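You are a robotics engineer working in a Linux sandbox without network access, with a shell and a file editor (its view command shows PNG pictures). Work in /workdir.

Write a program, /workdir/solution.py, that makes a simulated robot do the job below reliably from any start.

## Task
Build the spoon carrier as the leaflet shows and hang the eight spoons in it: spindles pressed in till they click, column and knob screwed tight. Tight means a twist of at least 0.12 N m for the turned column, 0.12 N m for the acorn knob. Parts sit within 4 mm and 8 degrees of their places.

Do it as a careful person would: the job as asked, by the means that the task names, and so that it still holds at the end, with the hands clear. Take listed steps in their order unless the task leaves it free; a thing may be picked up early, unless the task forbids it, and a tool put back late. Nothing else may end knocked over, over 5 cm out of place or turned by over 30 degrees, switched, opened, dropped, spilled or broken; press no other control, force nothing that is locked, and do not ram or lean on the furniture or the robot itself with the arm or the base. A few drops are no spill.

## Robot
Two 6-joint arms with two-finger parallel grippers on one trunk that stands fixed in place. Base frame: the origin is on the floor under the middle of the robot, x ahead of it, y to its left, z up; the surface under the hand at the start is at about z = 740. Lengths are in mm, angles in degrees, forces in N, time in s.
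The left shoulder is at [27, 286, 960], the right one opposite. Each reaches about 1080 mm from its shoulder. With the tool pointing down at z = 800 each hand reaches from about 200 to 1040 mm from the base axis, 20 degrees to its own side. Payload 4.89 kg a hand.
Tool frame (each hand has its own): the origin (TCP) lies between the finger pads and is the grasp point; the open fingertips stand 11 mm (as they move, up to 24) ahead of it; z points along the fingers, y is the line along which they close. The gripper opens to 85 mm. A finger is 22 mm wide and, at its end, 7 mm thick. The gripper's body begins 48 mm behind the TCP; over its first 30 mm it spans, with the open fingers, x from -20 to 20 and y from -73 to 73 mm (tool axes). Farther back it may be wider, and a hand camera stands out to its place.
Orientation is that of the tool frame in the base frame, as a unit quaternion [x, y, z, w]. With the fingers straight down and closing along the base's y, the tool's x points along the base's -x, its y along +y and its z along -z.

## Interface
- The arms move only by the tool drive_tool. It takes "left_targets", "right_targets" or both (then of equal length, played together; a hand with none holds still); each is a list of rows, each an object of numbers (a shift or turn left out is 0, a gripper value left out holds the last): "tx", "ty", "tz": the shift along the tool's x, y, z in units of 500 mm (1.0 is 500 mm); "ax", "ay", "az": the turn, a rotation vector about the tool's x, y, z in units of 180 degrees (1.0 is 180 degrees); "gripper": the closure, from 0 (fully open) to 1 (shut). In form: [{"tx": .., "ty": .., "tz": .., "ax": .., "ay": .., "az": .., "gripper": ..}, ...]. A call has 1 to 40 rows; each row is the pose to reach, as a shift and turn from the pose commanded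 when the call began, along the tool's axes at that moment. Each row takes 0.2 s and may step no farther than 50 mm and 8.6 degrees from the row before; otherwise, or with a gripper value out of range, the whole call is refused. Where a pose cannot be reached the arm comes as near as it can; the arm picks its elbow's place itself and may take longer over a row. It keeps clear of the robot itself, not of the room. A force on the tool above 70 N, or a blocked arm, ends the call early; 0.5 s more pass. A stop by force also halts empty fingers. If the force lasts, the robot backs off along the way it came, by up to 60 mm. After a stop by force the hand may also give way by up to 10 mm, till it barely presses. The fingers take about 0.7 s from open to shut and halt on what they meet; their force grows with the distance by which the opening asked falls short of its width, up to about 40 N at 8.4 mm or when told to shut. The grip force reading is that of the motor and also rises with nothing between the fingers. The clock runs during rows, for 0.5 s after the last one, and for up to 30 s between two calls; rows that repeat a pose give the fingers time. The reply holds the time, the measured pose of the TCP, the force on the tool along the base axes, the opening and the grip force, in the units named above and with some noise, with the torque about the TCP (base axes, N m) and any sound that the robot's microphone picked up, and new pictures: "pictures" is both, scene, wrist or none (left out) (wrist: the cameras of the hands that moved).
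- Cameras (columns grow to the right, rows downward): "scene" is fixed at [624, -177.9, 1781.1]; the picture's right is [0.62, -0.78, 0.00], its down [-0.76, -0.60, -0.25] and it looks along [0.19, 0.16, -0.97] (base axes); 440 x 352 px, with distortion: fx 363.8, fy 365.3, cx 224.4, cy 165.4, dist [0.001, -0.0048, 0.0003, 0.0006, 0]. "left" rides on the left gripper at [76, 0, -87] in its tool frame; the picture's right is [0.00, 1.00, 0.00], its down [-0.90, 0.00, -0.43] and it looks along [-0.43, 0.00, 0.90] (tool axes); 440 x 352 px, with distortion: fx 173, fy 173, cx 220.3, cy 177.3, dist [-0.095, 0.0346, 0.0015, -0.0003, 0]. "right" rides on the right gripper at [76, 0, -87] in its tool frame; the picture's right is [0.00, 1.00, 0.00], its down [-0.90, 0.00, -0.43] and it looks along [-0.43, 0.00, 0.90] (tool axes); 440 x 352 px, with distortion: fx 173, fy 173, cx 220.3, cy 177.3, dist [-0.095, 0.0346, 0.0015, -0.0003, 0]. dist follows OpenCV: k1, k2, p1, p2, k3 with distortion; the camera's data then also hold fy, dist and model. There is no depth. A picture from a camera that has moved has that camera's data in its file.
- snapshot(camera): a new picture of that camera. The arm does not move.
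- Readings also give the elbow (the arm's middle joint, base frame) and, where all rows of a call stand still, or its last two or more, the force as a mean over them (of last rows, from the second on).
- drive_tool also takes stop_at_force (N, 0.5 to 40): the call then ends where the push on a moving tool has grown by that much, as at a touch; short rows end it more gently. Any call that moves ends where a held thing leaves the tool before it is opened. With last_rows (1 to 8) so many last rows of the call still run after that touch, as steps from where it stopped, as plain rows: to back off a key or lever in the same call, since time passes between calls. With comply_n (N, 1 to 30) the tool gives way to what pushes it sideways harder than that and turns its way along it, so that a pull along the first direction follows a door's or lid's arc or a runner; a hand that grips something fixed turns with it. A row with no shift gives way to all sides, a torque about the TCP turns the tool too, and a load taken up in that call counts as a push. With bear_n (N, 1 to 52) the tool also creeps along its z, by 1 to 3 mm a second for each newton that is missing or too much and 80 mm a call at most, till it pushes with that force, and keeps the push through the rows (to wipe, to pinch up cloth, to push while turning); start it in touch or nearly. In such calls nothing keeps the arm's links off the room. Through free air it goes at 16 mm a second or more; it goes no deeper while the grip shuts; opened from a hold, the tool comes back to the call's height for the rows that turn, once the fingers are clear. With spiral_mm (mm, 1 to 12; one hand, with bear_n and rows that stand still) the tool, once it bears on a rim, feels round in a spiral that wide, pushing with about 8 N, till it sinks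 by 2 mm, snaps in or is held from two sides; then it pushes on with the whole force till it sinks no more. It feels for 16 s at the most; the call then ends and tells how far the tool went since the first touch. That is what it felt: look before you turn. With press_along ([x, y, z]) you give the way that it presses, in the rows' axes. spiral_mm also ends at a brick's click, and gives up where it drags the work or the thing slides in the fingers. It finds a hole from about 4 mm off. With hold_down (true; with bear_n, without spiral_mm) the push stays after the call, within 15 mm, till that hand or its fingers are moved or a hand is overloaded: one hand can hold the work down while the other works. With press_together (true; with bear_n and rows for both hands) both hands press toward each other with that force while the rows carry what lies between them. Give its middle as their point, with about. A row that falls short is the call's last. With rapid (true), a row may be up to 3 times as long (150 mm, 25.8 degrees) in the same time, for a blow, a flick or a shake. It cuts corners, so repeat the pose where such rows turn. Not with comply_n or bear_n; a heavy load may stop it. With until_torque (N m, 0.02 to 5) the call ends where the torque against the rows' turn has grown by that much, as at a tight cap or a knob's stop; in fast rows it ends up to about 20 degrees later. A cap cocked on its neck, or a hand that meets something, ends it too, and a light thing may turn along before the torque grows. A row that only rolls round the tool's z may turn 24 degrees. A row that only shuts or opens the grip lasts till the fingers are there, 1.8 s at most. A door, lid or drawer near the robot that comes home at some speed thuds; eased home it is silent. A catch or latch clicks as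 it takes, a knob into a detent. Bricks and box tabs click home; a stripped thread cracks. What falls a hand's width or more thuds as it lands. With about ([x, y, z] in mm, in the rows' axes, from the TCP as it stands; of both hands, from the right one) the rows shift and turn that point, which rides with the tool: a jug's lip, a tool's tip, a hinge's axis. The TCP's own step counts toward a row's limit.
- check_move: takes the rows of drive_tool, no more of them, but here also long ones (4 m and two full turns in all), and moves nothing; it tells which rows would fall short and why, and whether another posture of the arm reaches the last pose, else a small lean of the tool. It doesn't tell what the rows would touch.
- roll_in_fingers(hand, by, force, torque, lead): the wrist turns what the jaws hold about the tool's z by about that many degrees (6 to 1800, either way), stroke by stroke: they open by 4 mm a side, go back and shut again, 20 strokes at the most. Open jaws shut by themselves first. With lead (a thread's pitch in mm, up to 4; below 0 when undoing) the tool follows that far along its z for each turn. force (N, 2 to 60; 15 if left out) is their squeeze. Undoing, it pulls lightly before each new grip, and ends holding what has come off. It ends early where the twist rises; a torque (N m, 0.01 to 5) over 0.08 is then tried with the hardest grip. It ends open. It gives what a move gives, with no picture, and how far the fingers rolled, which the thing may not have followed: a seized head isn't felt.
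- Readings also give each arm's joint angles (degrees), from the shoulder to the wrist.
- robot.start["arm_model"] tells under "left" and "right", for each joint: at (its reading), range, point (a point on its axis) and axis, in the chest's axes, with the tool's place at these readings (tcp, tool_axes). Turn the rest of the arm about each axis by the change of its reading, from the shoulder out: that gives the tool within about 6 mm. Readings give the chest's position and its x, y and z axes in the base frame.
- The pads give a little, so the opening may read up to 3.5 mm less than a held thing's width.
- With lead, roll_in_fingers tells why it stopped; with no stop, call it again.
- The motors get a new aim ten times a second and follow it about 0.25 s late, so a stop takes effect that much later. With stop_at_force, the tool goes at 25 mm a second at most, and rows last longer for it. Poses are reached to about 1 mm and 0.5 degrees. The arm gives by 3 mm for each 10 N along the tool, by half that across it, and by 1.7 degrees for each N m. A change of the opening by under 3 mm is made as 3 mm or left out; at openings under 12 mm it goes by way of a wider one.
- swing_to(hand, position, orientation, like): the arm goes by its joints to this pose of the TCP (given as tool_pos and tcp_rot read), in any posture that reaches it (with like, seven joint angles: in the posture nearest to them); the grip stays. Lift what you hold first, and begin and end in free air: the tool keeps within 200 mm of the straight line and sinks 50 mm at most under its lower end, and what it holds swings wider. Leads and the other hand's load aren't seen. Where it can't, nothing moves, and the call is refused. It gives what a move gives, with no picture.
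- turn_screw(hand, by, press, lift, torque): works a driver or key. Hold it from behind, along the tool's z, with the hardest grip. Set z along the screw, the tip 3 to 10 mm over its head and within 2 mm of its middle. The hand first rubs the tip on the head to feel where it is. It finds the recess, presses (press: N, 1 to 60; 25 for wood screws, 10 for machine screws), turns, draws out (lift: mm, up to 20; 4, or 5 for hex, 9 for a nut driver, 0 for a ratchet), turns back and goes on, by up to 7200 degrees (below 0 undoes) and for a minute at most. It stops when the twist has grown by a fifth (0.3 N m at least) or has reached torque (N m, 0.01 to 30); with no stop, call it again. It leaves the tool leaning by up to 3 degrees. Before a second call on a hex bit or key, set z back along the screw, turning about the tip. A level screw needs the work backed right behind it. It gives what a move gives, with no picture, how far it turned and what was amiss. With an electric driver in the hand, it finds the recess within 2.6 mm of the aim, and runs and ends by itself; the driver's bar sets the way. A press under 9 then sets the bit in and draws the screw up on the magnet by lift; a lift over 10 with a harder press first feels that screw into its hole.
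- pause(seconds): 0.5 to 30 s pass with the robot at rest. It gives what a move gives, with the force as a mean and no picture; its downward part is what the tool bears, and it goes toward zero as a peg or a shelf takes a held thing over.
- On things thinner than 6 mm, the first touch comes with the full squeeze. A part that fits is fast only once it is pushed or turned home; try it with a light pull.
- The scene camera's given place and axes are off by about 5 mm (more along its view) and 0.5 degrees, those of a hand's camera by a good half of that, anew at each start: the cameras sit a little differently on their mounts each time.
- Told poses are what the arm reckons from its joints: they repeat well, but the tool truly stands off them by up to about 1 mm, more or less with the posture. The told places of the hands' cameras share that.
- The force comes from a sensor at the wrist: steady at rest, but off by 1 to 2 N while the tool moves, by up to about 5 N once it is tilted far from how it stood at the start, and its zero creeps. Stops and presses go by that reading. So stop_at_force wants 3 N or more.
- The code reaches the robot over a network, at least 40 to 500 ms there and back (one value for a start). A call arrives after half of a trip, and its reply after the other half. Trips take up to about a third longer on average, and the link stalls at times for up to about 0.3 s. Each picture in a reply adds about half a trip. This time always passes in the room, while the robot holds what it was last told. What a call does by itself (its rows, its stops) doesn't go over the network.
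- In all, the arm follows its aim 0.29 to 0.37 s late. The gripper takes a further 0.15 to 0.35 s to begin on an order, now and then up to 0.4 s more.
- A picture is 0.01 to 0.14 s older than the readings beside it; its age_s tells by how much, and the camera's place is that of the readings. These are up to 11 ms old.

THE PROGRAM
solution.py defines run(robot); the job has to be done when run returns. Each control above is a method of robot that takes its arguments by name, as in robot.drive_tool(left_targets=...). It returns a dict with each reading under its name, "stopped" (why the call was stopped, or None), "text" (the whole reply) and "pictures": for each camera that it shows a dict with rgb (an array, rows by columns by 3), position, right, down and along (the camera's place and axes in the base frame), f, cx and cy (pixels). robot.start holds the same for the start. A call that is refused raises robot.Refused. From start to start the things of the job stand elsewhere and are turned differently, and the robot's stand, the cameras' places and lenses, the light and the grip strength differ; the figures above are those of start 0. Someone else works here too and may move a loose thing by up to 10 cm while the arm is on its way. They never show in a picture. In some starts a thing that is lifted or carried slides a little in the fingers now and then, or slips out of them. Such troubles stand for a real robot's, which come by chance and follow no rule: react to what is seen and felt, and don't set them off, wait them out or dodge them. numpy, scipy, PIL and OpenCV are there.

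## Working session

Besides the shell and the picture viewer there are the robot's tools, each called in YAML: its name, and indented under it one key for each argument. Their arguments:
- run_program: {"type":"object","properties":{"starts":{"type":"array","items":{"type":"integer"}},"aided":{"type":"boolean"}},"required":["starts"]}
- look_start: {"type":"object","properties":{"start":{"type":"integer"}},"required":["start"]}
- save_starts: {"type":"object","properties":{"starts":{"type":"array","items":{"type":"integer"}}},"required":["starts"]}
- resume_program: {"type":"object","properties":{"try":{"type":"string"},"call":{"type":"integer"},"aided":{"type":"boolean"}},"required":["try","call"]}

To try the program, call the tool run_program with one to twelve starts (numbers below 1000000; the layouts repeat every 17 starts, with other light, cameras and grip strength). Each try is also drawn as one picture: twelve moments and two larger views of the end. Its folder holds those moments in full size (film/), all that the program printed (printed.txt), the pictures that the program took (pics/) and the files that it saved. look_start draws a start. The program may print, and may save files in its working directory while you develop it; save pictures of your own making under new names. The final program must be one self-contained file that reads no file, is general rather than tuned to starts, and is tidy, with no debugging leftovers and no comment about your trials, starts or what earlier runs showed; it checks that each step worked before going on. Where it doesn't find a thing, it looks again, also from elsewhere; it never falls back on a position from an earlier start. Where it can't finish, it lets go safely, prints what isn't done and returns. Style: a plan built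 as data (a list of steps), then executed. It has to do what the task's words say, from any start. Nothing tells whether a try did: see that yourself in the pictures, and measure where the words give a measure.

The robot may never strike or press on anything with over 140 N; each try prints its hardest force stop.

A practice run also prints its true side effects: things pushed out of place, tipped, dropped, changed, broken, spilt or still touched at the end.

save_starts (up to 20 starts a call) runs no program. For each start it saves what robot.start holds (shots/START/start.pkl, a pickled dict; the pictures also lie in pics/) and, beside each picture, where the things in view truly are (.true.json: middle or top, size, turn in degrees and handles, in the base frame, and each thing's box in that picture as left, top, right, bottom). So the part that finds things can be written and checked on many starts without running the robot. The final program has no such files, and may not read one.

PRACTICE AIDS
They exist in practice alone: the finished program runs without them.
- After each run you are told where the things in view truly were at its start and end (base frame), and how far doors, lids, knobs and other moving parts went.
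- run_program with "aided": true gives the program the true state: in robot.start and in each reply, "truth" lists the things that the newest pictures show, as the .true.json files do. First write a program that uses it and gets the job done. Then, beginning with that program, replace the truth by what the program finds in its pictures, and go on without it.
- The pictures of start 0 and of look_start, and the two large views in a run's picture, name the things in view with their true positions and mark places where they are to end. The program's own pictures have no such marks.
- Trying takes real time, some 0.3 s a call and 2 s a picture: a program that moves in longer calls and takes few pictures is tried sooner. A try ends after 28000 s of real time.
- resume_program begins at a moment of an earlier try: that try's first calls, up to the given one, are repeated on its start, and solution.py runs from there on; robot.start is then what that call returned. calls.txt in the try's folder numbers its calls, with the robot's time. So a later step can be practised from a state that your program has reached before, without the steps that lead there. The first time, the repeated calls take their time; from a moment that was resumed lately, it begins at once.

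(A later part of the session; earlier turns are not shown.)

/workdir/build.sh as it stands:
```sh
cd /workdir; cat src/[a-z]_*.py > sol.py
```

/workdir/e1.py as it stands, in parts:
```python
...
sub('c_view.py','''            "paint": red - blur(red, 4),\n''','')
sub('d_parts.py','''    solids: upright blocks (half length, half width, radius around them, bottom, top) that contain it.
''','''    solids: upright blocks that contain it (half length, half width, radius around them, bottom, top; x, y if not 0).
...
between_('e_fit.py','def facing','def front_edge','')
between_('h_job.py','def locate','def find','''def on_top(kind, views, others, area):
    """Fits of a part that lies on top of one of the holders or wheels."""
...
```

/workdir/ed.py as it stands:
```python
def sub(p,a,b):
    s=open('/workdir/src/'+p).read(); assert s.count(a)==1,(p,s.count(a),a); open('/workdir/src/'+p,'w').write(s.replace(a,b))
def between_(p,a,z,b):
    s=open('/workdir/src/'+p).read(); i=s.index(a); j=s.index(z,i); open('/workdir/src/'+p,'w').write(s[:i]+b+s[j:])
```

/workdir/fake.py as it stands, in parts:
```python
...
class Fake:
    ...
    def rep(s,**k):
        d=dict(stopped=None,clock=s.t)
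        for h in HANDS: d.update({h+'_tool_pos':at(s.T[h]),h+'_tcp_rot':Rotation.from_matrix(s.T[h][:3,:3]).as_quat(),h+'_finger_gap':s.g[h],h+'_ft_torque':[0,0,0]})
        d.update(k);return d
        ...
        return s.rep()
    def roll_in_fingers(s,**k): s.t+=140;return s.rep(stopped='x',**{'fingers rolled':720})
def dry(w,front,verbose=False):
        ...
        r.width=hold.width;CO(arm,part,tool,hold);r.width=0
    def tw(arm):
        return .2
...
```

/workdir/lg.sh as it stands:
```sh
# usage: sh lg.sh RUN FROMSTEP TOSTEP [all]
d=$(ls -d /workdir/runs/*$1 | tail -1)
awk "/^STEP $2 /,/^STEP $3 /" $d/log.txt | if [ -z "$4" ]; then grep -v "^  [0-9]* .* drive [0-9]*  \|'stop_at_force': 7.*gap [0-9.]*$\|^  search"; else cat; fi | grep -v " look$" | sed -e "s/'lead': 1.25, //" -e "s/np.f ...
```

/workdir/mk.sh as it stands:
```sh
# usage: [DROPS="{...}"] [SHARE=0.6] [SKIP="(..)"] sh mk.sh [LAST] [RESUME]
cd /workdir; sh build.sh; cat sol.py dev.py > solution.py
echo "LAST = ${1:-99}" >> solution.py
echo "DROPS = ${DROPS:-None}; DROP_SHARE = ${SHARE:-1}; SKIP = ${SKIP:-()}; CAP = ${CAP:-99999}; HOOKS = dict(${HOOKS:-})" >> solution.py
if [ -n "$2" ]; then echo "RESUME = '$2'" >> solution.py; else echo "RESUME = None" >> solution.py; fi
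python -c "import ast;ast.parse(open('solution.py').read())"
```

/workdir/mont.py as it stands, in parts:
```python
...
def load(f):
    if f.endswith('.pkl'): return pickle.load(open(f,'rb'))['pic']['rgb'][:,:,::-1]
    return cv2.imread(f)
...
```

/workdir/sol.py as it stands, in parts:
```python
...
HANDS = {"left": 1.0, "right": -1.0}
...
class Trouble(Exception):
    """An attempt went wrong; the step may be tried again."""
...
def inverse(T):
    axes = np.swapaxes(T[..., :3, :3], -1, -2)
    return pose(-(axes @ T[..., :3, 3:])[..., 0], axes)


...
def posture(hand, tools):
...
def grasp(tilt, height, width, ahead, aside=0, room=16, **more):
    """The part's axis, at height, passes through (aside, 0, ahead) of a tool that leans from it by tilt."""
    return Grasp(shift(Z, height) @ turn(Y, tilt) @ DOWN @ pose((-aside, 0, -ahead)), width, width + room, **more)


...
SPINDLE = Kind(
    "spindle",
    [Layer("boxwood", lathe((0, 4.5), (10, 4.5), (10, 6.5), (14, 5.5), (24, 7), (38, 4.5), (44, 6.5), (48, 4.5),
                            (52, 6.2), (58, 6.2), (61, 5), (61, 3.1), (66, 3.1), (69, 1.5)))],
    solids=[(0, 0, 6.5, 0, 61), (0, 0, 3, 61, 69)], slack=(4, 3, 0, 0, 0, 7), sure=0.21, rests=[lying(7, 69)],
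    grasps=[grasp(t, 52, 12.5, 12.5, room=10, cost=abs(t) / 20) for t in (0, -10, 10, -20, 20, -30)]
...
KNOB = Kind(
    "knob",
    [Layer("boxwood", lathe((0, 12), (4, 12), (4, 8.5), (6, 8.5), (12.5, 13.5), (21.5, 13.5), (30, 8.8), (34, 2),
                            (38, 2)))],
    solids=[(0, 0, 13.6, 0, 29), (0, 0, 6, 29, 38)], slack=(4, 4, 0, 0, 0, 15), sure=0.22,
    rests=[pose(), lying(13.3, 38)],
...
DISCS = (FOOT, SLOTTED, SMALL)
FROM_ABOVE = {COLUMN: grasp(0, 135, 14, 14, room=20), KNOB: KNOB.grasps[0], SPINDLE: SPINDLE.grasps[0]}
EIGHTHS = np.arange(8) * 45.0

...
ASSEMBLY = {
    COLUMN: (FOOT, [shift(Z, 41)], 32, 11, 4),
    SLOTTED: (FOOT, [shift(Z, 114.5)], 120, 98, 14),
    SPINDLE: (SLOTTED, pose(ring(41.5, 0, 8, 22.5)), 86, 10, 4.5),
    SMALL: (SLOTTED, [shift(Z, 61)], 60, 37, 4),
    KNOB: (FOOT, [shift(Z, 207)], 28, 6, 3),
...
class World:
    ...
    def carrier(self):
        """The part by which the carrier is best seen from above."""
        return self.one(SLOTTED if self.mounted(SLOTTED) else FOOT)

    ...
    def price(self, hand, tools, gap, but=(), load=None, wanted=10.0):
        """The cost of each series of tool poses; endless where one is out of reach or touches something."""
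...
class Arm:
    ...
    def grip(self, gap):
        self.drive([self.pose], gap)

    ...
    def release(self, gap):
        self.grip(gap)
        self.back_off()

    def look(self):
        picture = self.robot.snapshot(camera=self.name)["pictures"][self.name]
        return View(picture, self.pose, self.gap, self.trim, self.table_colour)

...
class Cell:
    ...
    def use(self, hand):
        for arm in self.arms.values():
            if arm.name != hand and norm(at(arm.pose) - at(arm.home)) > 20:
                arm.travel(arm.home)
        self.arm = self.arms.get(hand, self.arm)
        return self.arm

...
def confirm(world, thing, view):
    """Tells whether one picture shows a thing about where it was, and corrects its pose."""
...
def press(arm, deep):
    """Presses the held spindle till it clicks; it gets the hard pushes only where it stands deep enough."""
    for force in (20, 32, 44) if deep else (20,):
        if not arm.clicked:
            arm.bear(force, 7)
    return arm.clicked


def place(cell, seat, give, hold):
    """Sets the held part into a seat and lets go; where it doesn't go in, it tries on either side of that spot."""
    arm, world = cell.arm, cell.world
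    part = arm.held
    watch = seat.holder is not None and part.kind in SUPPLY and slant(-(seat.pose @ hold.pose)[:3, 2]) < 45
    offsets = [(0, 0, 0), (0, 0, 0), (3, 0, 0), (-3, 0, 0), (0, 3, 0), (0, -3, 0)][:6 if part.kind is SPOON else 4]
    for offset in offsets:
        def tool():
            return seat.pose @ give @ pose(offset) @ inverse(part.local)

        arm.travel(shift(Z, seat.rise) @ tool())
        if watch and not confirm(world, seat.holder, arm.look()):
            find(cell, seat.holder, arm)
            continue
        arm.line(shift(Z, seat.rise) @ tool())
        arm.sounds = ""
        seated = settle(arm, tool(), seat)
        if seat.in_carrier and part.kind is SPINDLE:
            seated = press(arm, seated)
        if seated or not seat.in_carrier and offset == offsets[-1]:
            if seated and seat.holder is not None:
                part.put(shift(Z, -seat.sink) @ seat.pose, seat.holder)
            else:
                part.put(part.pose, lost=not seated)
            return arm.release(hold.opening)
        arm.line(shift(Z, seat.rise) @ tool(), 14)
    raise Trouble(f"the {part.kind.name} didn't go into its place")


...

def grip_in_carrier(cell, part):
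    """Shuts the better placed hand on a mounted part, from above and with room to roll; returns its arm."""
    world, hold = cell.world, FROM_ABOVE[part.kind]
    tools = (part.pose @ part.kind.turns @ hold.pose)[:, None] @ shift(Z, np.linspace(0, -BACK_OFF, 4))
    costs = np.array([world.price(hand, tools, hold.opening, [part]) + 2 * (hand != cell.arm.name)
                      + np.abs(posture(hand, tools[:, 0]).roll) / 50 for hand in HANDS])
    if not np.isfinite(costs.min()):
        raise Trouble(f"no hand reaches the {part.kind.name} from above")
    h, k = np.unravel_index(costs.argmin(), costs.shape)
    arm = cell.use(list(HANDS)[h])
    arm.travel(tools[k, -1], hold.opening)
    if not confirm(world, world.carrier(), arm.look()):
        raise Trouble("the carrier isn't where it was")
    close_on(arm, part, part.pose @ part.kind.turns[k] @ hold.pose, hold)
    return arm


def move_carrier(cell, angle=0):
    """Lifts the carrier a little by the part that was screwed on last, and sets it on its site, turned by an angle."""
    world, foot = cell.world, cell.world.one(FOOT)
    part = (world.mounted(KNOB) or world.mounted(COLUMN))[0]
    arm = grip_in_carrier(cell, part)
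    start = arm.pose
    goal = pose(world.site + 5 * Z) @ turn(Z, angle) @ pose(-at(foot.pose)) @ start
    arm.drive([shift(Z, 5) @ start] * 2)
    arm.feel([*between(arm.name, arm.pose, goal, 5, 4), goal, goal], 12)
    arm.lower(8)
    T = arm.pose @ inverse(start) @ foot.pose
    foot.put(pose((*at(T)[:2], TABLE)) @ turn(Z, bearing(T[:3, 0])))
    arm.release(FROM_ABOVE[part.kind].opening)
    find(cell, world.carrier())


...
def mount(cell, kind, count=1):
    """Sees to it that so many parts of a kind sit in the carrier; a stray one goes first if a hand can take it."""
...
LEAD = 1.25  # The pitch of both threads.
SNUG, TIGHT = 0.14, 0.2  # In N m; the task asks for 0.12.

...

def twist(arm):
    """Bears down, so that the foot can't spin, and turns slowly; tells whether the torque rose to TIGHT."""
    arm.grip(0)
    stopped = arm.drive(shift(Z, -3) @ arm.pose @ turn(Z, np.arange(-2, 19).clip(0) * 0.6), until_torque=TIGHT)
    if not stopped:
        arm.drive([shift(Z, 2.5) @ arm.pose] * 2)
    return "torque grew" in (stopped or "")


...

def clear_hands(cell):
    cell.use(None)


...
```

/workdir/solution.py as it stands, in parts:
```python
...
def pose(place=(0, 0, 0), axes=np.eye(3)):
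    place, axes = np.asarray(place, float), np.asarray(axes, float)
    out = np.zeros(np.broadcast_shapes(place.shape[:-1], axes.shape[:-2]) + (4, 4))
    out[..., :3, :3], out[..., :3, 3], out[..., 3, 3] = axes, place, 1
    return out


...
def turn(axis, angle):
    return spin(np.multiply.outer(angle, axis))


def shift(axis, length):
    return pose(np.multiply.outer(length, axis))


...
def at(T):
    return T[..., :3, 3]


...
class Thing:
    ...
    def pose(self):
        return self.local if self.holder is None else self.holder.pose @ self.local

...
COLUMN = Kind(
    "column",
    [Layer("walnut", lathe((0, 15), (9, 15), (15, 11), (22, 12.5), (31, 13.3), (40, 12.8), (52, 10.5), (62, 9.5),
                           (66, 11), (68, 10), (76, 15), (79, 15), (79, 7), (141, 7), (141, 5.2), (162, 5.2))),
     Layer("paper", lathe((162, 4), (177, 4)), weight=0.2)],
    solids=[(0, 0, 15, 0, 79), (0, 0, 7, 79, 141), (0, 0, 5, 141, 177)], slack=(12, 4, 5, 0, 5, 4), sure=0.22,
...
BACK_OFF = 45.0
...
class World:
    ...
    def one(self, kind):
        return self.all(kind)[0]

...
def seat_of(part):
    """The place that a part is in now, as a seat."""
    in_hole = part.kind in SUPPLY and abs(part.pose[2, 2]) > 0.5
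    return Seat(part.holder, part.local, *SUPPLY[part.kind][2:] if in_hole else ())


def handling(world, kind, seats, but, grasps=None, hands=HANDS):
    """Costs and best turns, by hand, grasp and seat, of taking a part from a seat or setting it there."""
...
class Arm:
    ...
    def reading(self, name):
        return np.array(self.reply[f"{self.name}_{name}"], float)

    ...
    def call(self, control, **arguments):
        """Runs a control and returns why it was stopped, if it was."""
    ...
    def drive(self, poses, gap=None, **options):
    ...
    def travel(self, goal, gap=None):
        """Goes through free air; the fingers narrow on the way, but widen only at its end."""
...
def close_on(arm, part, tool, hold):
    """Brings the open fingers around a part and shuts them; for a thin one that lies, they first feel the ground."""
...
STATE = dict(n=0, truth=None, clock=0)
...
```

```bash
cd /workdir; sh lg.sh 043_start143 3 4 all | tail -75
```

```text
 82 182s l drive 19 [733.2 138.5 806.9] lean32 F [-0.7 -0.8 -0.9] Tz-0.08 gap 42.8
CONFIRM column [0.43] err [-0.1 0.8 0.1] tilt 90/90
 84 184s l drive 2 [730.7 139.5 801.6] lean32 F [-0.2 -0.8 -1. ] Tz-0.10 gap 42.8
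 85 187s l drive 11 {sf7} [709.8 140.1 769.3] lean32 F [-0.5 -0.4 -0.4] Tz-0.06 gap 42.8
 86 189s l drive 1 [709.7 139.9 769.5] lean32 F [ 0.1 -0.4 -0.5] Tz-0.08 gap 26.4
 87 190s l drive 4 [710.2 140.2 808.9] lean32 F [-0.2 -0.7 -2.6] Tz-0.10 gap 26.4
 88 195s l drive 18 [686.2 -1.1 856.2] lean58 F [1.7 1.8 0.3] Tz-0.24 gap 26.4
 89 196s l drive 2 [686.3 -1.2 855.1] lean58 F [1.8 1.7 0.6] Tz-0.24 gap 26.4
 90 197s l drive 2 [686.5 -1.3 845.4] lean58 F [1.3 1.7 0.7] Tz-0.18 gap 26.4
 91 200s l drive 12 {sf4} [686.7 -1.2 823.1] lean58 F [1.7 1.5 1.6] Tz-0.22 gap 26.4 STOP 10 : force
SETTLE True [ 0.3 -0. -0.1]
 92 201s l drive 1 [686.7 -1.2 823.1] lean58 F [1.6 1.7 1. ] Tz-0.21 gap 43.2
 93 203s l drive 4 [653.6 18.2 847.3] lean58 F [1.3 2. 0.7] Tz-0.24 gap 43.2
 94 207s l drive 14 [698.8 -8.8 974.4] lean0 F [-0.3 0.6 0.5] Tz0.00 gap 34.0
CONFIRM foot [0.47] moved [0.5 0.5 0. ] 0.0deg err [0.3 0.1 0. ] tilt 0/0
 96 208s l drive 2 [699.4 -6.8 968.9] lean0 F [-0.2 -0.7 0.6] Tz0.01 gap 34.0
 97 211s l drive 11 {sf7} [699.2 -9.1 930.5] lean0 F [0.3 0.1 1.1] Tz0.01 gap 34.0
 98 213s l drive 1 [699.4 -8.7 930.5] lean0 F [1. 1.1 0.6] Tz0.02 gap 14.0
 99 265s l roll_ {'by': 720.0, 'torque': 0.14, 'force': 25} [698.9 -7.4 927.7] lean0 F [-0.4 0.1 0.6] Tz0.02 gap 21.6 rolled 720.0
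 100 326s l roll_ {'by': 720.0, 'torque': 0.14, 'force': 25} [699.3 -7.4 925.8] lean1 F [-0.1 0.1 0.7] Tz0.01 gap 21.6 STOP the twist at the wrist rose to the torque asked for rolled 686.0
 101 328s l drive 1 [699.4 -7.4 925.8] lean1 F [-0.3 0. 0.6] Tz-0.01 gap 13.6
 102 334s l drive 21 {'until_torque': 0.2} [699.8 -7.5 925.3] lean1 F [ 0.2 -1.2 5.9] Tz0.12 gap 14.0
 103 335s l drive 2 [699.8 -7.6 925.4] lean1 F [ 0. -0.1 0.6] Tz0.08 gap 14.0
TWIST False
 104 355s l roll_ {'by': 180.0, 'torque': 0.14, 'force': 25} [699.5 -7.9 925.6] lean1 F [-0.4 0. 0.1] Tz0.01 gap 21.6 rolled 180.0
 105 375s l roll_ {'by': 180.0, 'torque': 0.14, 'force': 25} [692.6 -9.1 925.7] lean2 F [-0.6 0.6 0.2] Tz0.02 gap 21.6 rolled 180.0
 106 377s l drive 1 [692.6 -9.1 925.7] lean2 F [-0.4 0.3 0.6] Tz0.02 gap 14.0
 107 383s l drive 21 {'until_torque': 0.2} [691.8 -8.2 925.1] lean2 F [-2.5 2.8 5. ] Tz0.11 gap 14.4
 108 384s l drive 2 [691.8 -8.2 925.1] lean2 F [-1.8 2.3 1.5] Tz0.07 gap 14.4
TWIST False
 109 410s l roll_ {'by': 180.0, 'torque': 0.14, 'force': 25} [689.9 -4.9 924.4] lean2 F [-0.5 0.2 0.5] Tz0.00 gap 21.6 rolled 180.0
 110 412s l drive 1 [690.3 -4.9 925.3] lean2 F [2.5 1.3 0.4] Tz0.03 gap 0.0
 111 413s l drive 21 {'until_torque': 0.2} [691.3 -4.1 922.9] lean2 F [ 1.9 0.9 -0.4] Tz0.02 gap 0.0 STOP 3 : the held thing left the tool
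TWIST False
 112 429s l roll_ {'by': 180.0, 'torque': 0.14, 'force': 25} [688.8 0.2 921.1] lean2 F [-2.3 1.5 0. ] Tz-0.02 gap 0.0 STOP the grip shut on nothing rolled 0.0
 113 430s l drive 1 [688.9 0.1 921.1] lean2 F [-2.3 1.6 0. ] Tz-0.01 gap 0.0
 114 435s l drive 21 {'until_torque': 0.2} [689.4 1.3 919.6] lean2 F [-2.3 2.1 1.6] Tz-0.02 gap 0.0
 115 436s l drive 2 [689.3 0.5 921.9] lean2 F [-1.8 2. 0.3] Tz-0.03 gap 0.0
TWIST False
 116 438s l roll_ {'by': 180.0, 'torque': 0.14, 'force': 25} [688.4 1. 922. ] lean2 F [-1.8 2. -0.1] Tz-0.04 gap 0.0 STOP the jaws are shut, and hold nothing rolled 0.0
 117 439s l drive 1 [688.4 1. 922. ] lean2 F [-1.8 1.9 0.2] Tz-0.03 gap 0.0
 118 444s l drive 21 {'until_torque': 0.2} [688.5 1. 918.7] lean2 F [-2. 2.2 0.1] Tz-0.03 gap 0.0
 119 446s l drive 2 [688.3 1.6 920.8] lean2 F [-1.4 2. 0.1] Tz-0.03 gap 0.0
TWIST False
 120 447s l drive 1 [689.3 1.9 922. ] lean2 F [0.7 3.3 2.4] Tz-0.03 gap 33.6
 121 449s l drive 4 [688.8 3.5 965.6] lean2 F [ 0.3 2.3 -0.8] Tz-0.02 gap 33.6
TROUBLE the column didn't get tight < screw_on
 122 452s l drive 11 [698.4 -8.4 968.2] lean0 F [-1. 0. 0.3] Tz0.01 gap 34.0
CONFIRM foot [0.28] err [22.3 6.1 0. ] tilt 0/0
TROUBLE the carrier isn't where it was < screw_on grip_in_carrier
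 124 455s l drive 9 [733.3 -41.6 902.5] lean3 F [-0.7 -0.1 0.9] Tz0.03 gap 34.0
 125 457s l drive 1 [733.2 -41.6 902.6] lean3 F [-0.9 -0.4 1. ] Tz0.02 gap 85.2
 127 459s l drive 7 [712.3 -81.9 840.5] lean31 F [-0.3 0.1 2.3] Tz-0.01 gap 85.2
 129 465s l drive 21 [767.4 60.4 809.7] lean39 F [-0.4 -0.4 -1.9] Tz0.00 gap 85.2
 locate foot [677.7 -13.3 766. ] tilt 0 0.32 
FIND foot 0.32 moved [-21.6 -5.4 0. ] 0.0deg err [0.7 0.7 0. ] tilt 0/0
 131 470s l drive 21 [678.3 -12.9 969. ] lean0 F [-0.8 -0.2 0.5] Tz0.01 gap 34.4
 132 471s l drive 1 [677.6 -13.4 968.2] lean0 F [-0.5 0.1 0.7] Tz0.01 gap 34.4
CONFIRM foot [0.48] moved [-0.3 -0.4 0. ] 0.0deg err [0.4 0.3 0. ] tilt 0/0
 134 473s l drive 2 [677.4 -13.5 962.4] lean0 F [-0.7 -0.3 1. ] Tz0.01 gap 34.4
 135 476s l drive 11 {sf7} [677.6 -13.8 923.4] lean0 F [-0.9 0.1 1.2] Tz0.02 gap 34.4
 136 477s l drive 1 [677.5 -13.9 923.5] lean0 F [-1.1 -0.6 0.7] Tz-0.01 gap 13.6
 137 489s l roll_ {'by': 180.0, 'torque': 0.14, 'force': 25} [677.5 -14. 923.5] lean0 F [-0.6 0.5 1.1] Tz0.01 gap 21.6 STOP the twist at the wrist rose to the torque asked for rolled 0.0
 138 491s l drive 1 [677.5 -14. 923.5] lean0 F [-0.4 0.4 1.1] Tz0.02 gap 13.6
 139 498s l drive 21 {'until_torque': 0.2} [677.7 -14.2 923.1] lean0 F [-0.4 -1.4 6.6] Tz0.11 gap 14.0
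 140 499s l drive 2 [677.8 -14.1 923.1] lean0 F [-0.4 -0.8 0.9] Tz0.08 gap 14.0
TWIST False
 141 525s l roll_ {'by': 180.0, 'torque': 0.14, 'force': 25} [677.5 -13.7 922.9] lean0 F [-0.2 0. 0.4] Tz-0.01 gap 21.6 STOP the twist at the wrist rose to the torque asked for rolled 131.0
 142 526s l drive 1 [677.5 -13.7 922.9] lean0 F [-0.2 0.1 0.5] Tz0.00 gap 13.6
 143 532s l drive 21 {'until_torque': 0.2} [678. -14.2 922.6] lean0 F [-1.5 0.5 6.5] Tz0.07 gap 14.0
 144 533s l drive 2 [677.9 -14.2 922.6] lean0 F [-0.9 0.2 0.5] Tz0.06 gap 14.0
TWIST False
 145 534s l drive 1 [677.9 -14.2 922.6] lean0 F [-0.4 -0.2 0.4] Tz0.01 gap 33.6
 146 536s l drive 4 [677.3 -14.1 967.8] lean0 F [-0.7 0.2 0.1] Tz-0.02 gap 33.6
STEP 4 slide the slotted wheel onto the column call 146 cpu 28
```

```bash
cd /workdir; cat > r3.py <<'EOF'
import pickle,glob,sys
for f in sorted(glob.glob(f'runs/{sys.argv[1]}/v*.pkl')):
    n=int(f[-8:-4])
    if int(sys.argv[2])<=n<=int(sys.argv[3]):
        tr=pickle.load(open(f,'rb'))['truth'];tr=tr['things'] if isinstance(tr,dict) else tr
        print(n,*[(t['name'],t['centre'],t['yaw'],t['tilt']) for t in tr if t['name'] in('round foot','turned column')])
EOF
python r3.py 043_start143 90 160; sh lg.sh 043_start143 1 2 all | grep -A8 "PICK foot"; echo; for d in runs/04[03]_*; do echo -n "${d##*_} "; awk '/^STEP 3 /,/^STEP 4 /' $d/log.txt | grep "until_torque\|roll_" | sed -e "s/.*until_torque.* F \[\(.*\)\] Tz\([-0-9.]*\).*/[\1|\2]/" -e "s/.*roll_.*rose to the torque.*rolled /R/" -e "s/.*roll_.*STOP.*rolled /S/" -e "s/.*roll_.*rolled /r/" -e 's/\[ *[-0-9.]*  *[-0-9.]*  */[/' | tr '\n' ' '; echo; done
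```

```text
95 ('round foot', [699.0, -8.0, 766.0], -64.0, 0) ('turned column', [699.0, -8.0, 870.0], 150.0, 0)
123 ('round foot', [677.0, -14.0, 766.0], 93.0, 0) ('turned column', [677.0, -14.0, 865.0], -43.0, 0)
126 ('round foot', [677.0, -14.0, 766.0], 93.0, 0) ('turned column', [677.0, -14.0, 865.0], -43.0, 0)
128 ('round foot', [677.0, -14.0, 766.0], 93.0, 0) ('turned column', [677.0, -14.0, 865.0], -43.0, 0)
130 ('round foot', [677.0, -14.0, 766.0], 93.0, 0) ('turned column', [677.0, -14.0, 865.0], -43.0, 0)
133 ('round foot', [677.0, -14.0, 766.0], 93.0, 0) ('turned column', [677.0, -14.0, 865.0], -43.0, 0)
148 ('round foot', [677.0, -14.0, 766.0], 93.0, 0) ('turned column', [677.0, -14.0, 865.0], -44.0, 0)
159 ('round foot', [747.0, -39.0, 766.0], 93.0, 0) ('turned column', [747.0, -39.0, 865.0], -44.0, 0)
PICK foot right grasp 0 [849.3 10. 766. ] -> [700. -8. 740.] None
 42 98s r drive 10 [848.6 10.7 825.6] lean0 F [ 0.3 0.4 -0.4] Tz0.03 gap 60.0
CONFIRM foot [0.55] moved [-0.3 0.6 0. ] 0.0deg err [ 0.9 -1.4 0. ] tilt 0/0
 44 99s r drive 2 [849.3 9.4 820.4] lean0 F [ 0.3 -0.3 0. ] Tz0.02 gap 60.0
 45 102s r drive 11 {sf7} [848.3 10.8 781. ] lean0 F [-0.6 0.1 0.5] Tz0.03 gap 60.0
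 46 104s r drive 1 [848.5 11. 783.2] lean0 F [-2.9 -0.3 5.9] Tz0.00 gap 40.0
 47 106s r drive 4 [848.6 10.9 820.4] lean0 F [-0.2 0.9 -7.4] Tz0.01 gap 40.0
 48 108s r drive 5 [699.3 -8.2 823.3] lean0 F [ 0.3 0.8 -7.4] Tz0.03 gap 40.0
 49 109s r drive 2 [700.6 -7.5 822.8] lean0 F [ 0.7 0.9 -6.5] Tz0.01 gap 40.0

start112 r720.0 r720.0 R14.0 [6.1|0.13] R121.0 [5.8|0.12] 
start5012 r720.0 r720.0 R9.0 [5.7|0.06] R17.0 [6.4|0.10] 
start5031 r720.0 R691.0 [0.9|0.00] 
start5061 r720.0 R681.0 [5.9|0.09] R18.0 [6.3|0.06] 
start5066 r720.0 R691.0 [5.8|0.14] R141.0 [4.8|0.12] 
start5089 r720.0 R691.0 [0.5|-0.06] 
start5091 r720.0 R691.0 [6.2|0.12] R19.0 [6.5|0.10] 
start5096 r720.0 R691.0 [0.4|0.04] 
start132 r720.0 r720.0 R5.0 [6.5|0.16] R131.0 [0.5|-0.02] 
start143 r720.0 R686.0 [5.9|0.12] r180.0 r180.0 [5. |0.11] r180.0 [-0.4|0.02] S0.0 [1.6|-0.02] S0.0 [0.1|-0.03] R0.0 [6.6|0.11] R131.0 [6.5|0.07] 
start144 r720.0 R682.0 [0.5|0.04] 
```

```bash
cd /workdir; cat > exp1.py <<'EOF'


def yaws(arm):
    arm.robot.snapshot(camera=arm.name)
    tr = STATE["truth"]; tr = tr["things"] if isinstance(tr, dict) else tr
    d = {t["name"]: t for t in tr}
    try: return d["round foot"]["yaw"], d["turned column"]["yaw"], d["round foot"]["centre"][:2]
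    except KeyError: return None


def side_test(cell):
    w = cell.world; col = w.one(COLUMN)
    holds = [g for g in COLUMN.grasps if g.firm]
    costs, turns = handling(w, COLUMN, [seat_of(col)], [col], holds, [cell.arm.name])
    h, g, s = np.unravel_index(costs.argmin(), costs.shape)
    hold, arm = holds[g], cell.arm
    tool = col.pose @ COLUMN.turns[turns[h, g, s]] @ hold.pose
    arm.travel(tool @ shift(Z, -BACK_OFF), hold.opening)
    close_on(arm, col, tool, hold)
    axis = at(col.pose)
    def torque():
        arm.call("pause", seconds=0.5)
        F, M = arm.reading("wrist_force"), arm.reading("ft_torque")
        return M[2] + np.cross(at(arm.pose) - axis, F)[2] / 1000, M[2], F
    print("start", torque(), yaws(arm))
    base = shift(Z, -3) @ arm.pose
    for a in np.arange(0, 22, 1.5):
        T = pose(axis) @ turn(Z, -a) @ pose(-axis) @ base
        arm.drive([T, T])
        first = arm.reading("ft_torque")[2]
        t = torque()
        print(a, f"{first:.2f} {t[0]:.2f} {t[1]:.2f}", t[2], yaws(arm))
    raise SystemExit
EOF
cp runs/043_start143/s04.pkl tmp/s143_04.pkl; HOOKS="[(4,'side_test(cell)')]" sh mk.sh 99 /workdir/tmp/s143_04.pkl; cat exp1.py >> solution.py; sed -n 144,148p runs/043_start143/calls.txt
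```

```text
144 532.9 s drive_tool
145 534.3 s drive_tool
146 535.9 s drive_tool
147 538.8 s drive_tool
148 539.0 s snapshot
```

resume_program:
  try: "043_start143"
  call: 146
  aided: true

```text
start 143: the program ran to its end; ended at 588 s after 52 calls; force stops 0; side effects: sc column is still touched; picture: runs/044_start143/film.png
truly, at the start (base frame, mm): round foot middle [848.0, 12.0, 766.0], turned -79.0 degrees; slotted wheel middle [722.0, 309.0, 751.0], turned 178.0 degrees; small wheel middle [698.0, -31.0, 751.0], turned -89.0 degrees; boxwood spoon middle [777.0, -203.0, 829.0], turned -75.0 degrees; boxwood spoon middle [791.0, -258.0, 829.0], turned -75.0 degrees; boxwood spoon middle [806.0, -312.0, 829.0], turned -75.0 degrees; boxwood spoon middle [820.0, -366.0, 829.0], turned -75.0 degrees; boxwood spoon middle [831.0, -189.0, 829.0], turned -75.0 degrees; boxwood spoon middle [846.0, -243.0, 829.0], turned -75.0 degrees; boxwood spoon middle [860.0, -297.0, 829.0], turned -75.0 degrees; boxwood spoon middle [874.0, -352.0, 829.0], turned -75.0 degrees; turned column middle [756.0, 137.0, 755.0], turned -3.0 degrees; acorn knob middle [884.0, -95.0, 753.0], turned 161.0 degrees; turned spindle middle [907.0, 296.0, 781.0], turned -97.0 degrees; turned spindle middle [902.0, 259.0, 781.0], turned -97.0 degrees; turned spindle middle [897.0, 221.0, 781.0], turned -97.0 degrees
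truly, at the end (base frame, mm): round foot middle [677.0, -14.0, 766.0], turned 93.0 degrees; slotted wheel middle [722.0, 309.0, 751.0], turned 178.0 degrees; small wheel middle [719.0, -425.0, 751.0], turned -90.0 degrees; boxwood spoon middle [777.0, -203.0, 829.0], turned -75.0 degrees; boxwood spoon middle [791.0, -258.0, 829.0], turned -75.0 degrees; boxwood spoon middle [806.0, -312.0, 829.0], turned -75.0 degrees; boxwood spoon middle [820.0, -366.0, 829.0], turned -75.0 degrees; boxwood spoon middle [831.0, -189.0, 829.0], turned -75.0 degrees; boxwood spoon middle [846.0, -243.0, 829.0], turned -75.0 degrees; boxwood spoon middle [860.0, -297.0, 829.0], turned -75.0 degrees; boxwood spoon middle [874.0, -352.0, 829.0], turned -75.0 degrees; turned column middle [677.0, -14.0, 865.0], turned -53.0 degrees; acorn knob middle [870.0, -26.0, 759.0], turned 103.0 degrees; turned spindle middle [907.0, 296.0, 781.0], turned -97.0 degrees; turned spindle middle [902.0, 259.0, 781.0], turned -97.0 degrees; turned spindle middle [897.0, 221.0, 781.0], turned -97.0 degrees
start (np.float64(-0.20111249464380884), np.float64(-0.18), array([0.1, 1.7, 1.7])) (93.0, -44.0, [677.0, -14.0])
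0.0 -0.19 -0.24 -0.21 [0.1 2.3 7.3] (93.0, -44.0, [677.0, -14.0])
1.5 -0.01 -0.02 0.01 [ 0.7  2.5 12.8] (93.0, -45.0, [677.0, -14.0])
3.0 0.01 0.02 0.04 [ 0.   1.8 15.7] (93.0, -45.0, [677.0, -14.0])
4.5 -0.03 -0.05 -0.03 [ 0.7  1.7 18.5] (93.0, -45.0, [677.0, -14.0])
6.0 0.04 0.02 0.04 [ 0.3  1.9 18.8] (93.0, -46.0, [677.0, -14.0])
7.5 -0.04 -0.09 -0.07 [ 1.9 -0.1 19.8] (93.0, -48.0, [677.0, -14.0])
9.0 0.04 0.07 0.07 [ 1.4 -1.4 19.5] (93.0, -48.0, [677.0, -14.0])
10.5 0.01 -0.01 0.01 [ 2.4 -0.6 19.2] (93.0, -50.0, [677.0, -14.0])
12.0 0.06 0.08 0.06 [ 2.9 -4.5 19.2] (93.0, -51.0, [677.0, -14.0])
13.5 0.07 0.07 0.06 [ 2.8 -3.5 18.9] (93.0, -53.0, [677.0, -14.0])
15.0 0.17 0.16 0.19 [ 5.1 -2.4 19.1] (93.0, -53.0, [677.0, -14.0])
16.5 0.24 0.17 0.16 [ 2.9 -3.7 16.2] (93.0, -53.0, [677.0, -14.0])
18.0 0.22 0.20 0.19 [ 3.3 -4.6 14.6] (93.0, -53.0, [677.0, -14.0])
19.5 -0.08 -0.09 -0.08 [ 3.4 -3.2 14.9] (93.0, -53.0, [677.0, -14.0])
21.0 0.03 0.02 0.03 [ 2.9 -2.9 12.5] (93.0, -53.0, [677.0, -14.0])
```

```bash
cd /workdir; grep -c HEARD runs/044_start143/log.txt; for d in runs/04[013]_* runs/03[0-9]_*; do [ -f $d/log.txt ] || continue; grep -q "^STEP 15 " $d/log.txt || continue; grep -q "^STEP 14 " $d/log.txt || continue; echo -n "${d##*/} "; for rng in '3 /,/^STEP 4' '14 /,/^STEP 15'; do awk "/^STEP $rng /" $d/log.txt | grep "until_torque\|roll_" | sed -e "s/.*until_torque.*STOP.* \([0-9]*\) *(.*torque grew.*/T\1/" -e "s/.*until_torque.*STOP.*torque grew.*/T/" -e "s/.*until_torque.* F \[\(.*\)\] Tz\([-0-9.]*\).*/[\2]/" -e "s/.*roll_.*rose to the torque.*rolled /R/" -e "s/.*roll_.*STOP.*rolled /S/" -e "s/.*roll_.*rolled /r/" -e 's/\.0$//' | tr '\n' ' ' | sed 's/r720 //g'; echo -n " || "; done; echo; done
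```

```text
0
040_start5012 R9 [0.06] R17 [0.10]  || R681 T  || 
040_start5031 R691 T  || R691 T  || 
040_start5061 R681 [0.09] R18 [0.06]  || R691 T  || 
040_start5066 R691 [0.14] R141 [0.12]  || R691 [0.13] R1 T  || 
040_start5089 R691 T  || R691 T  || 
040_start5091 R691 [0.12] R19 [0.10]  || R681 T  || 
040_start5096 R691 T  || R691 T  || 
043_start132 R5 [0.16] R131 T  || R690 T  || 
043_start143 R686 [0.12] r180 r180 [0.11] r180 [0.02] S0 [-0.02] S0 [-0.03] R0 [0.11] R131 [0.07]  || R686 T  || 
043_start144 R682 T  || R681 T  || 
032_start83 R696 [0.11] R142 T  || R682 T  || 
032_start85 R691 T  || R691 T  || 
032_start86 R691 [0.14] R141 [0.13]  || R695 T  || 
032_start87 R690 [0.10] R160 [0.08]  || R681 T  || 
032_start88 R696 T  || R682 T  || 
032_start89 R0 [0.15] R131 [0.10]  || R700 T  || 
032_start90 R691 [0.18] R131 [0.11]  || R681 T  || 
032_start91 R681 T  || R681 T  || 
032_start92 R5 T  || R681 T  || 
032_start93 R694 T  || R700 T  || 
032_start94 R700 [0.18] R62 T  || R691 T  || 
```

```bash
cd /workdir; export OMP_NUM_THREADS=1; cat > tmp/e.py <<'EOF'
from ed import *
sub('d_parts.py','''FROM_ABOVE = {COLUMN: grasp(0, 135, 14, 14, room=20), KNOB: KNOB.grasps[0], SPINDLE: SPINDLE.grasps[0]}
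''','''
# Grasps of mounted parts. The column's top is too thin to be twisted tight by, so its belly is taken for that.
FROM_ABOVE = {COLUMN: grasp(0, 135, 14, 14, room=20), KNOB: KNOB.grasps[0], SPINDLE: SPINDLE.grasps[0]}
BY_THE_BELLY = grasp(62, 33, 26.5, 10, room=20)
''')
between_('h_job.py','def grip_in_carrier(','def move_carrier','''def grip_in_carrier(cell, part, hold):
    """Shuts the better placed hand on a mounted part, with room to turn it; returns its arm."""
    world, turns = cell.world, part.kind.turns
    tools = (part.pose @ turns @ hold.pose)[:, None] @ shift(Z, np.linspace(0, -BACK_OFF, 4))
    turned = (part.pose @ turns @ turn(Z, -15) @ hold.pose)[:, None]
    costs = np.array([world.price(hand, np.concatenate([turned, tools], 1), hold.opening, [part], wanted=20)
                      + 2 * (hand != cell.arm.name) + np.abs(posture(hand, tools[:, 0]).roll) / 50 for hand in HANDS])
    if not np.isfinite(costs.min()):
        raise Trouble(f"no hand reaches the {part.kind.name} in the carrier")
    h, k = np.unravel_index(costs.argmin(), costs.shape)
    arm = cell.use(list(HANDS)[h])
    arm.travel(tools[k, -1], hold.opening)
    if not confirm(world, world.carrier(), arm.look()):
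        raise Trouble("the carrier isn't where it was")
    close_on(arm, part, part.pose @ turns[k] @ hold.pose, hold)
    return arm


''')
sub('h_job.py','''    arm = grip_in_carrier(cell, part)
    start = arm.pose
''','''    hold = FROM_ABOVE[part.kind]
    arm = grip_in_carrier(cell, part, hold)
    start = arm.pose
''')
sub('h_job.py','arm.release(FROM_ABOVE[part.kind].opening)','arm.release(hold.opening)')
between_('h_job.py','def twist(arm):','def clear_hands','''def run_down(arm, part, seated):
    """Spins the gripped part down its thread till it stops, or is well past where it should."""
    for _ in range(6):
        to_go = (at(part.local) - at(seated))[2] / LEAD * 360
        stopped = arm.call("roll_in_fingers", hand=arm.name, by=float(np.clip(to_go + 90, 180, 720)), lead=LEAD,
                           torque=SNUG, force=25)
        part.local = shift(Z, -arm.reply["fingers rolled"] / 360 * LEAD) @ part.local
        if stopped or to_go < 0:
            return


def twist(arm, part):
    """Bears down, so that the foot can't spin, and turns slowly; tells whether the torque rose to TIGHT."""
    arm.grip(0)
    axis = pose(at(part.pose))
    turns = axis @ turn(Z, -0.8 * np.arange(-2, 19).clip(0)) @ inverse(axis)
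    stopped = arm.drive(turns @ shift(Z, -4) @ arm.pose, until_torque=TIGHT)
    if not stopped:
        arm.drive([shift(Z, 3) @ arm.pose] * 2)
    return "torque grew" in (stopped or "")


def screw_on(cell, kind, turns):
    """Stands the column or the knob on its thread and screws it tight."""
    mount(cell, kind)
    part, hold = cell.world.one(kind), FROM_ABOVE[kind]
    seated = ASSEMBLY[kind][1][0] @ shift(Z, -turns * LEAD)
    arm = grip_in_carrier(cell, part, hold)
    run_down(arm, part, seated)
    if kind is COLUMN:
        arm.release(hold.opening)
        hold = BY_THE_BELLY
        arm = grip_in_carrier(cell, part, hold)
    tight = twist(arm, part)
    arm.release(hold.opening)
    if not tight:
        raise Trouble(f"the {kind.name} didn't get tight")
    part.local = seated


def press_home(cell, part):
    """Presses a spindle that has fallen into a hole of the wheel."""
    hold = FROM_ABOVE[SPINDLE]
    arm = grip_in_carrier(cell, part, hold)
    arm.sounds = ""
    press(arm, True)
    arm.release(hold.opening)


''')
sub('h_job.py','SNUG, TIGHT = 0.14, 0.2 ','SNUG, TIGHT = 0.14, 0.22 ')
s=open('fake.py').read().replace('def tw(arm):','def tw(arm,part):').replace("return s.rep(stopped='x',**{'fingers rolled':720})","return s.rep(**{'fingers rolled':720})")
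open('fake.py','w').write(s)
EOF
PYTHONPATH=. python tmp/e.py; sh mk.sh 3; awk 'length>120' sol.py; python sigcheck.py | grep -v " top$"; python fake.py 13 4| cut -c1-200
```

```text
13 OK [692.  56.] 2086s 67pics cpu48 foo>:l0/0/0 kno>:l14/1/1 kno>:l8/0/0 col:l4/0/0 slo:l0/0/0 spi:l0/0/0 spi:l0/0/0 spi:l0/0/0 spi:l0/0/0 spi:l0/0/0 spi:l0/0/0 spi:l0/0/0 spi:l3/1/2 sma:l0/0/0 kno:l
4 OK [696.  -8.] 2013s 62pics cpu34 kno>:r24/3/2 col:l4/0/0 slo:l0/0/0 spi:l1/0/0 spi:l0/0/0 spi:l0/0/0 spi:l0/0/0 spi:l0/0/0 spi:l1/0/0 spi:l1/0/0 spi:l3/1/2 sma:l0/0/0 kno:r0/0/0 spo:r0/3/1 spo:r0/3
```

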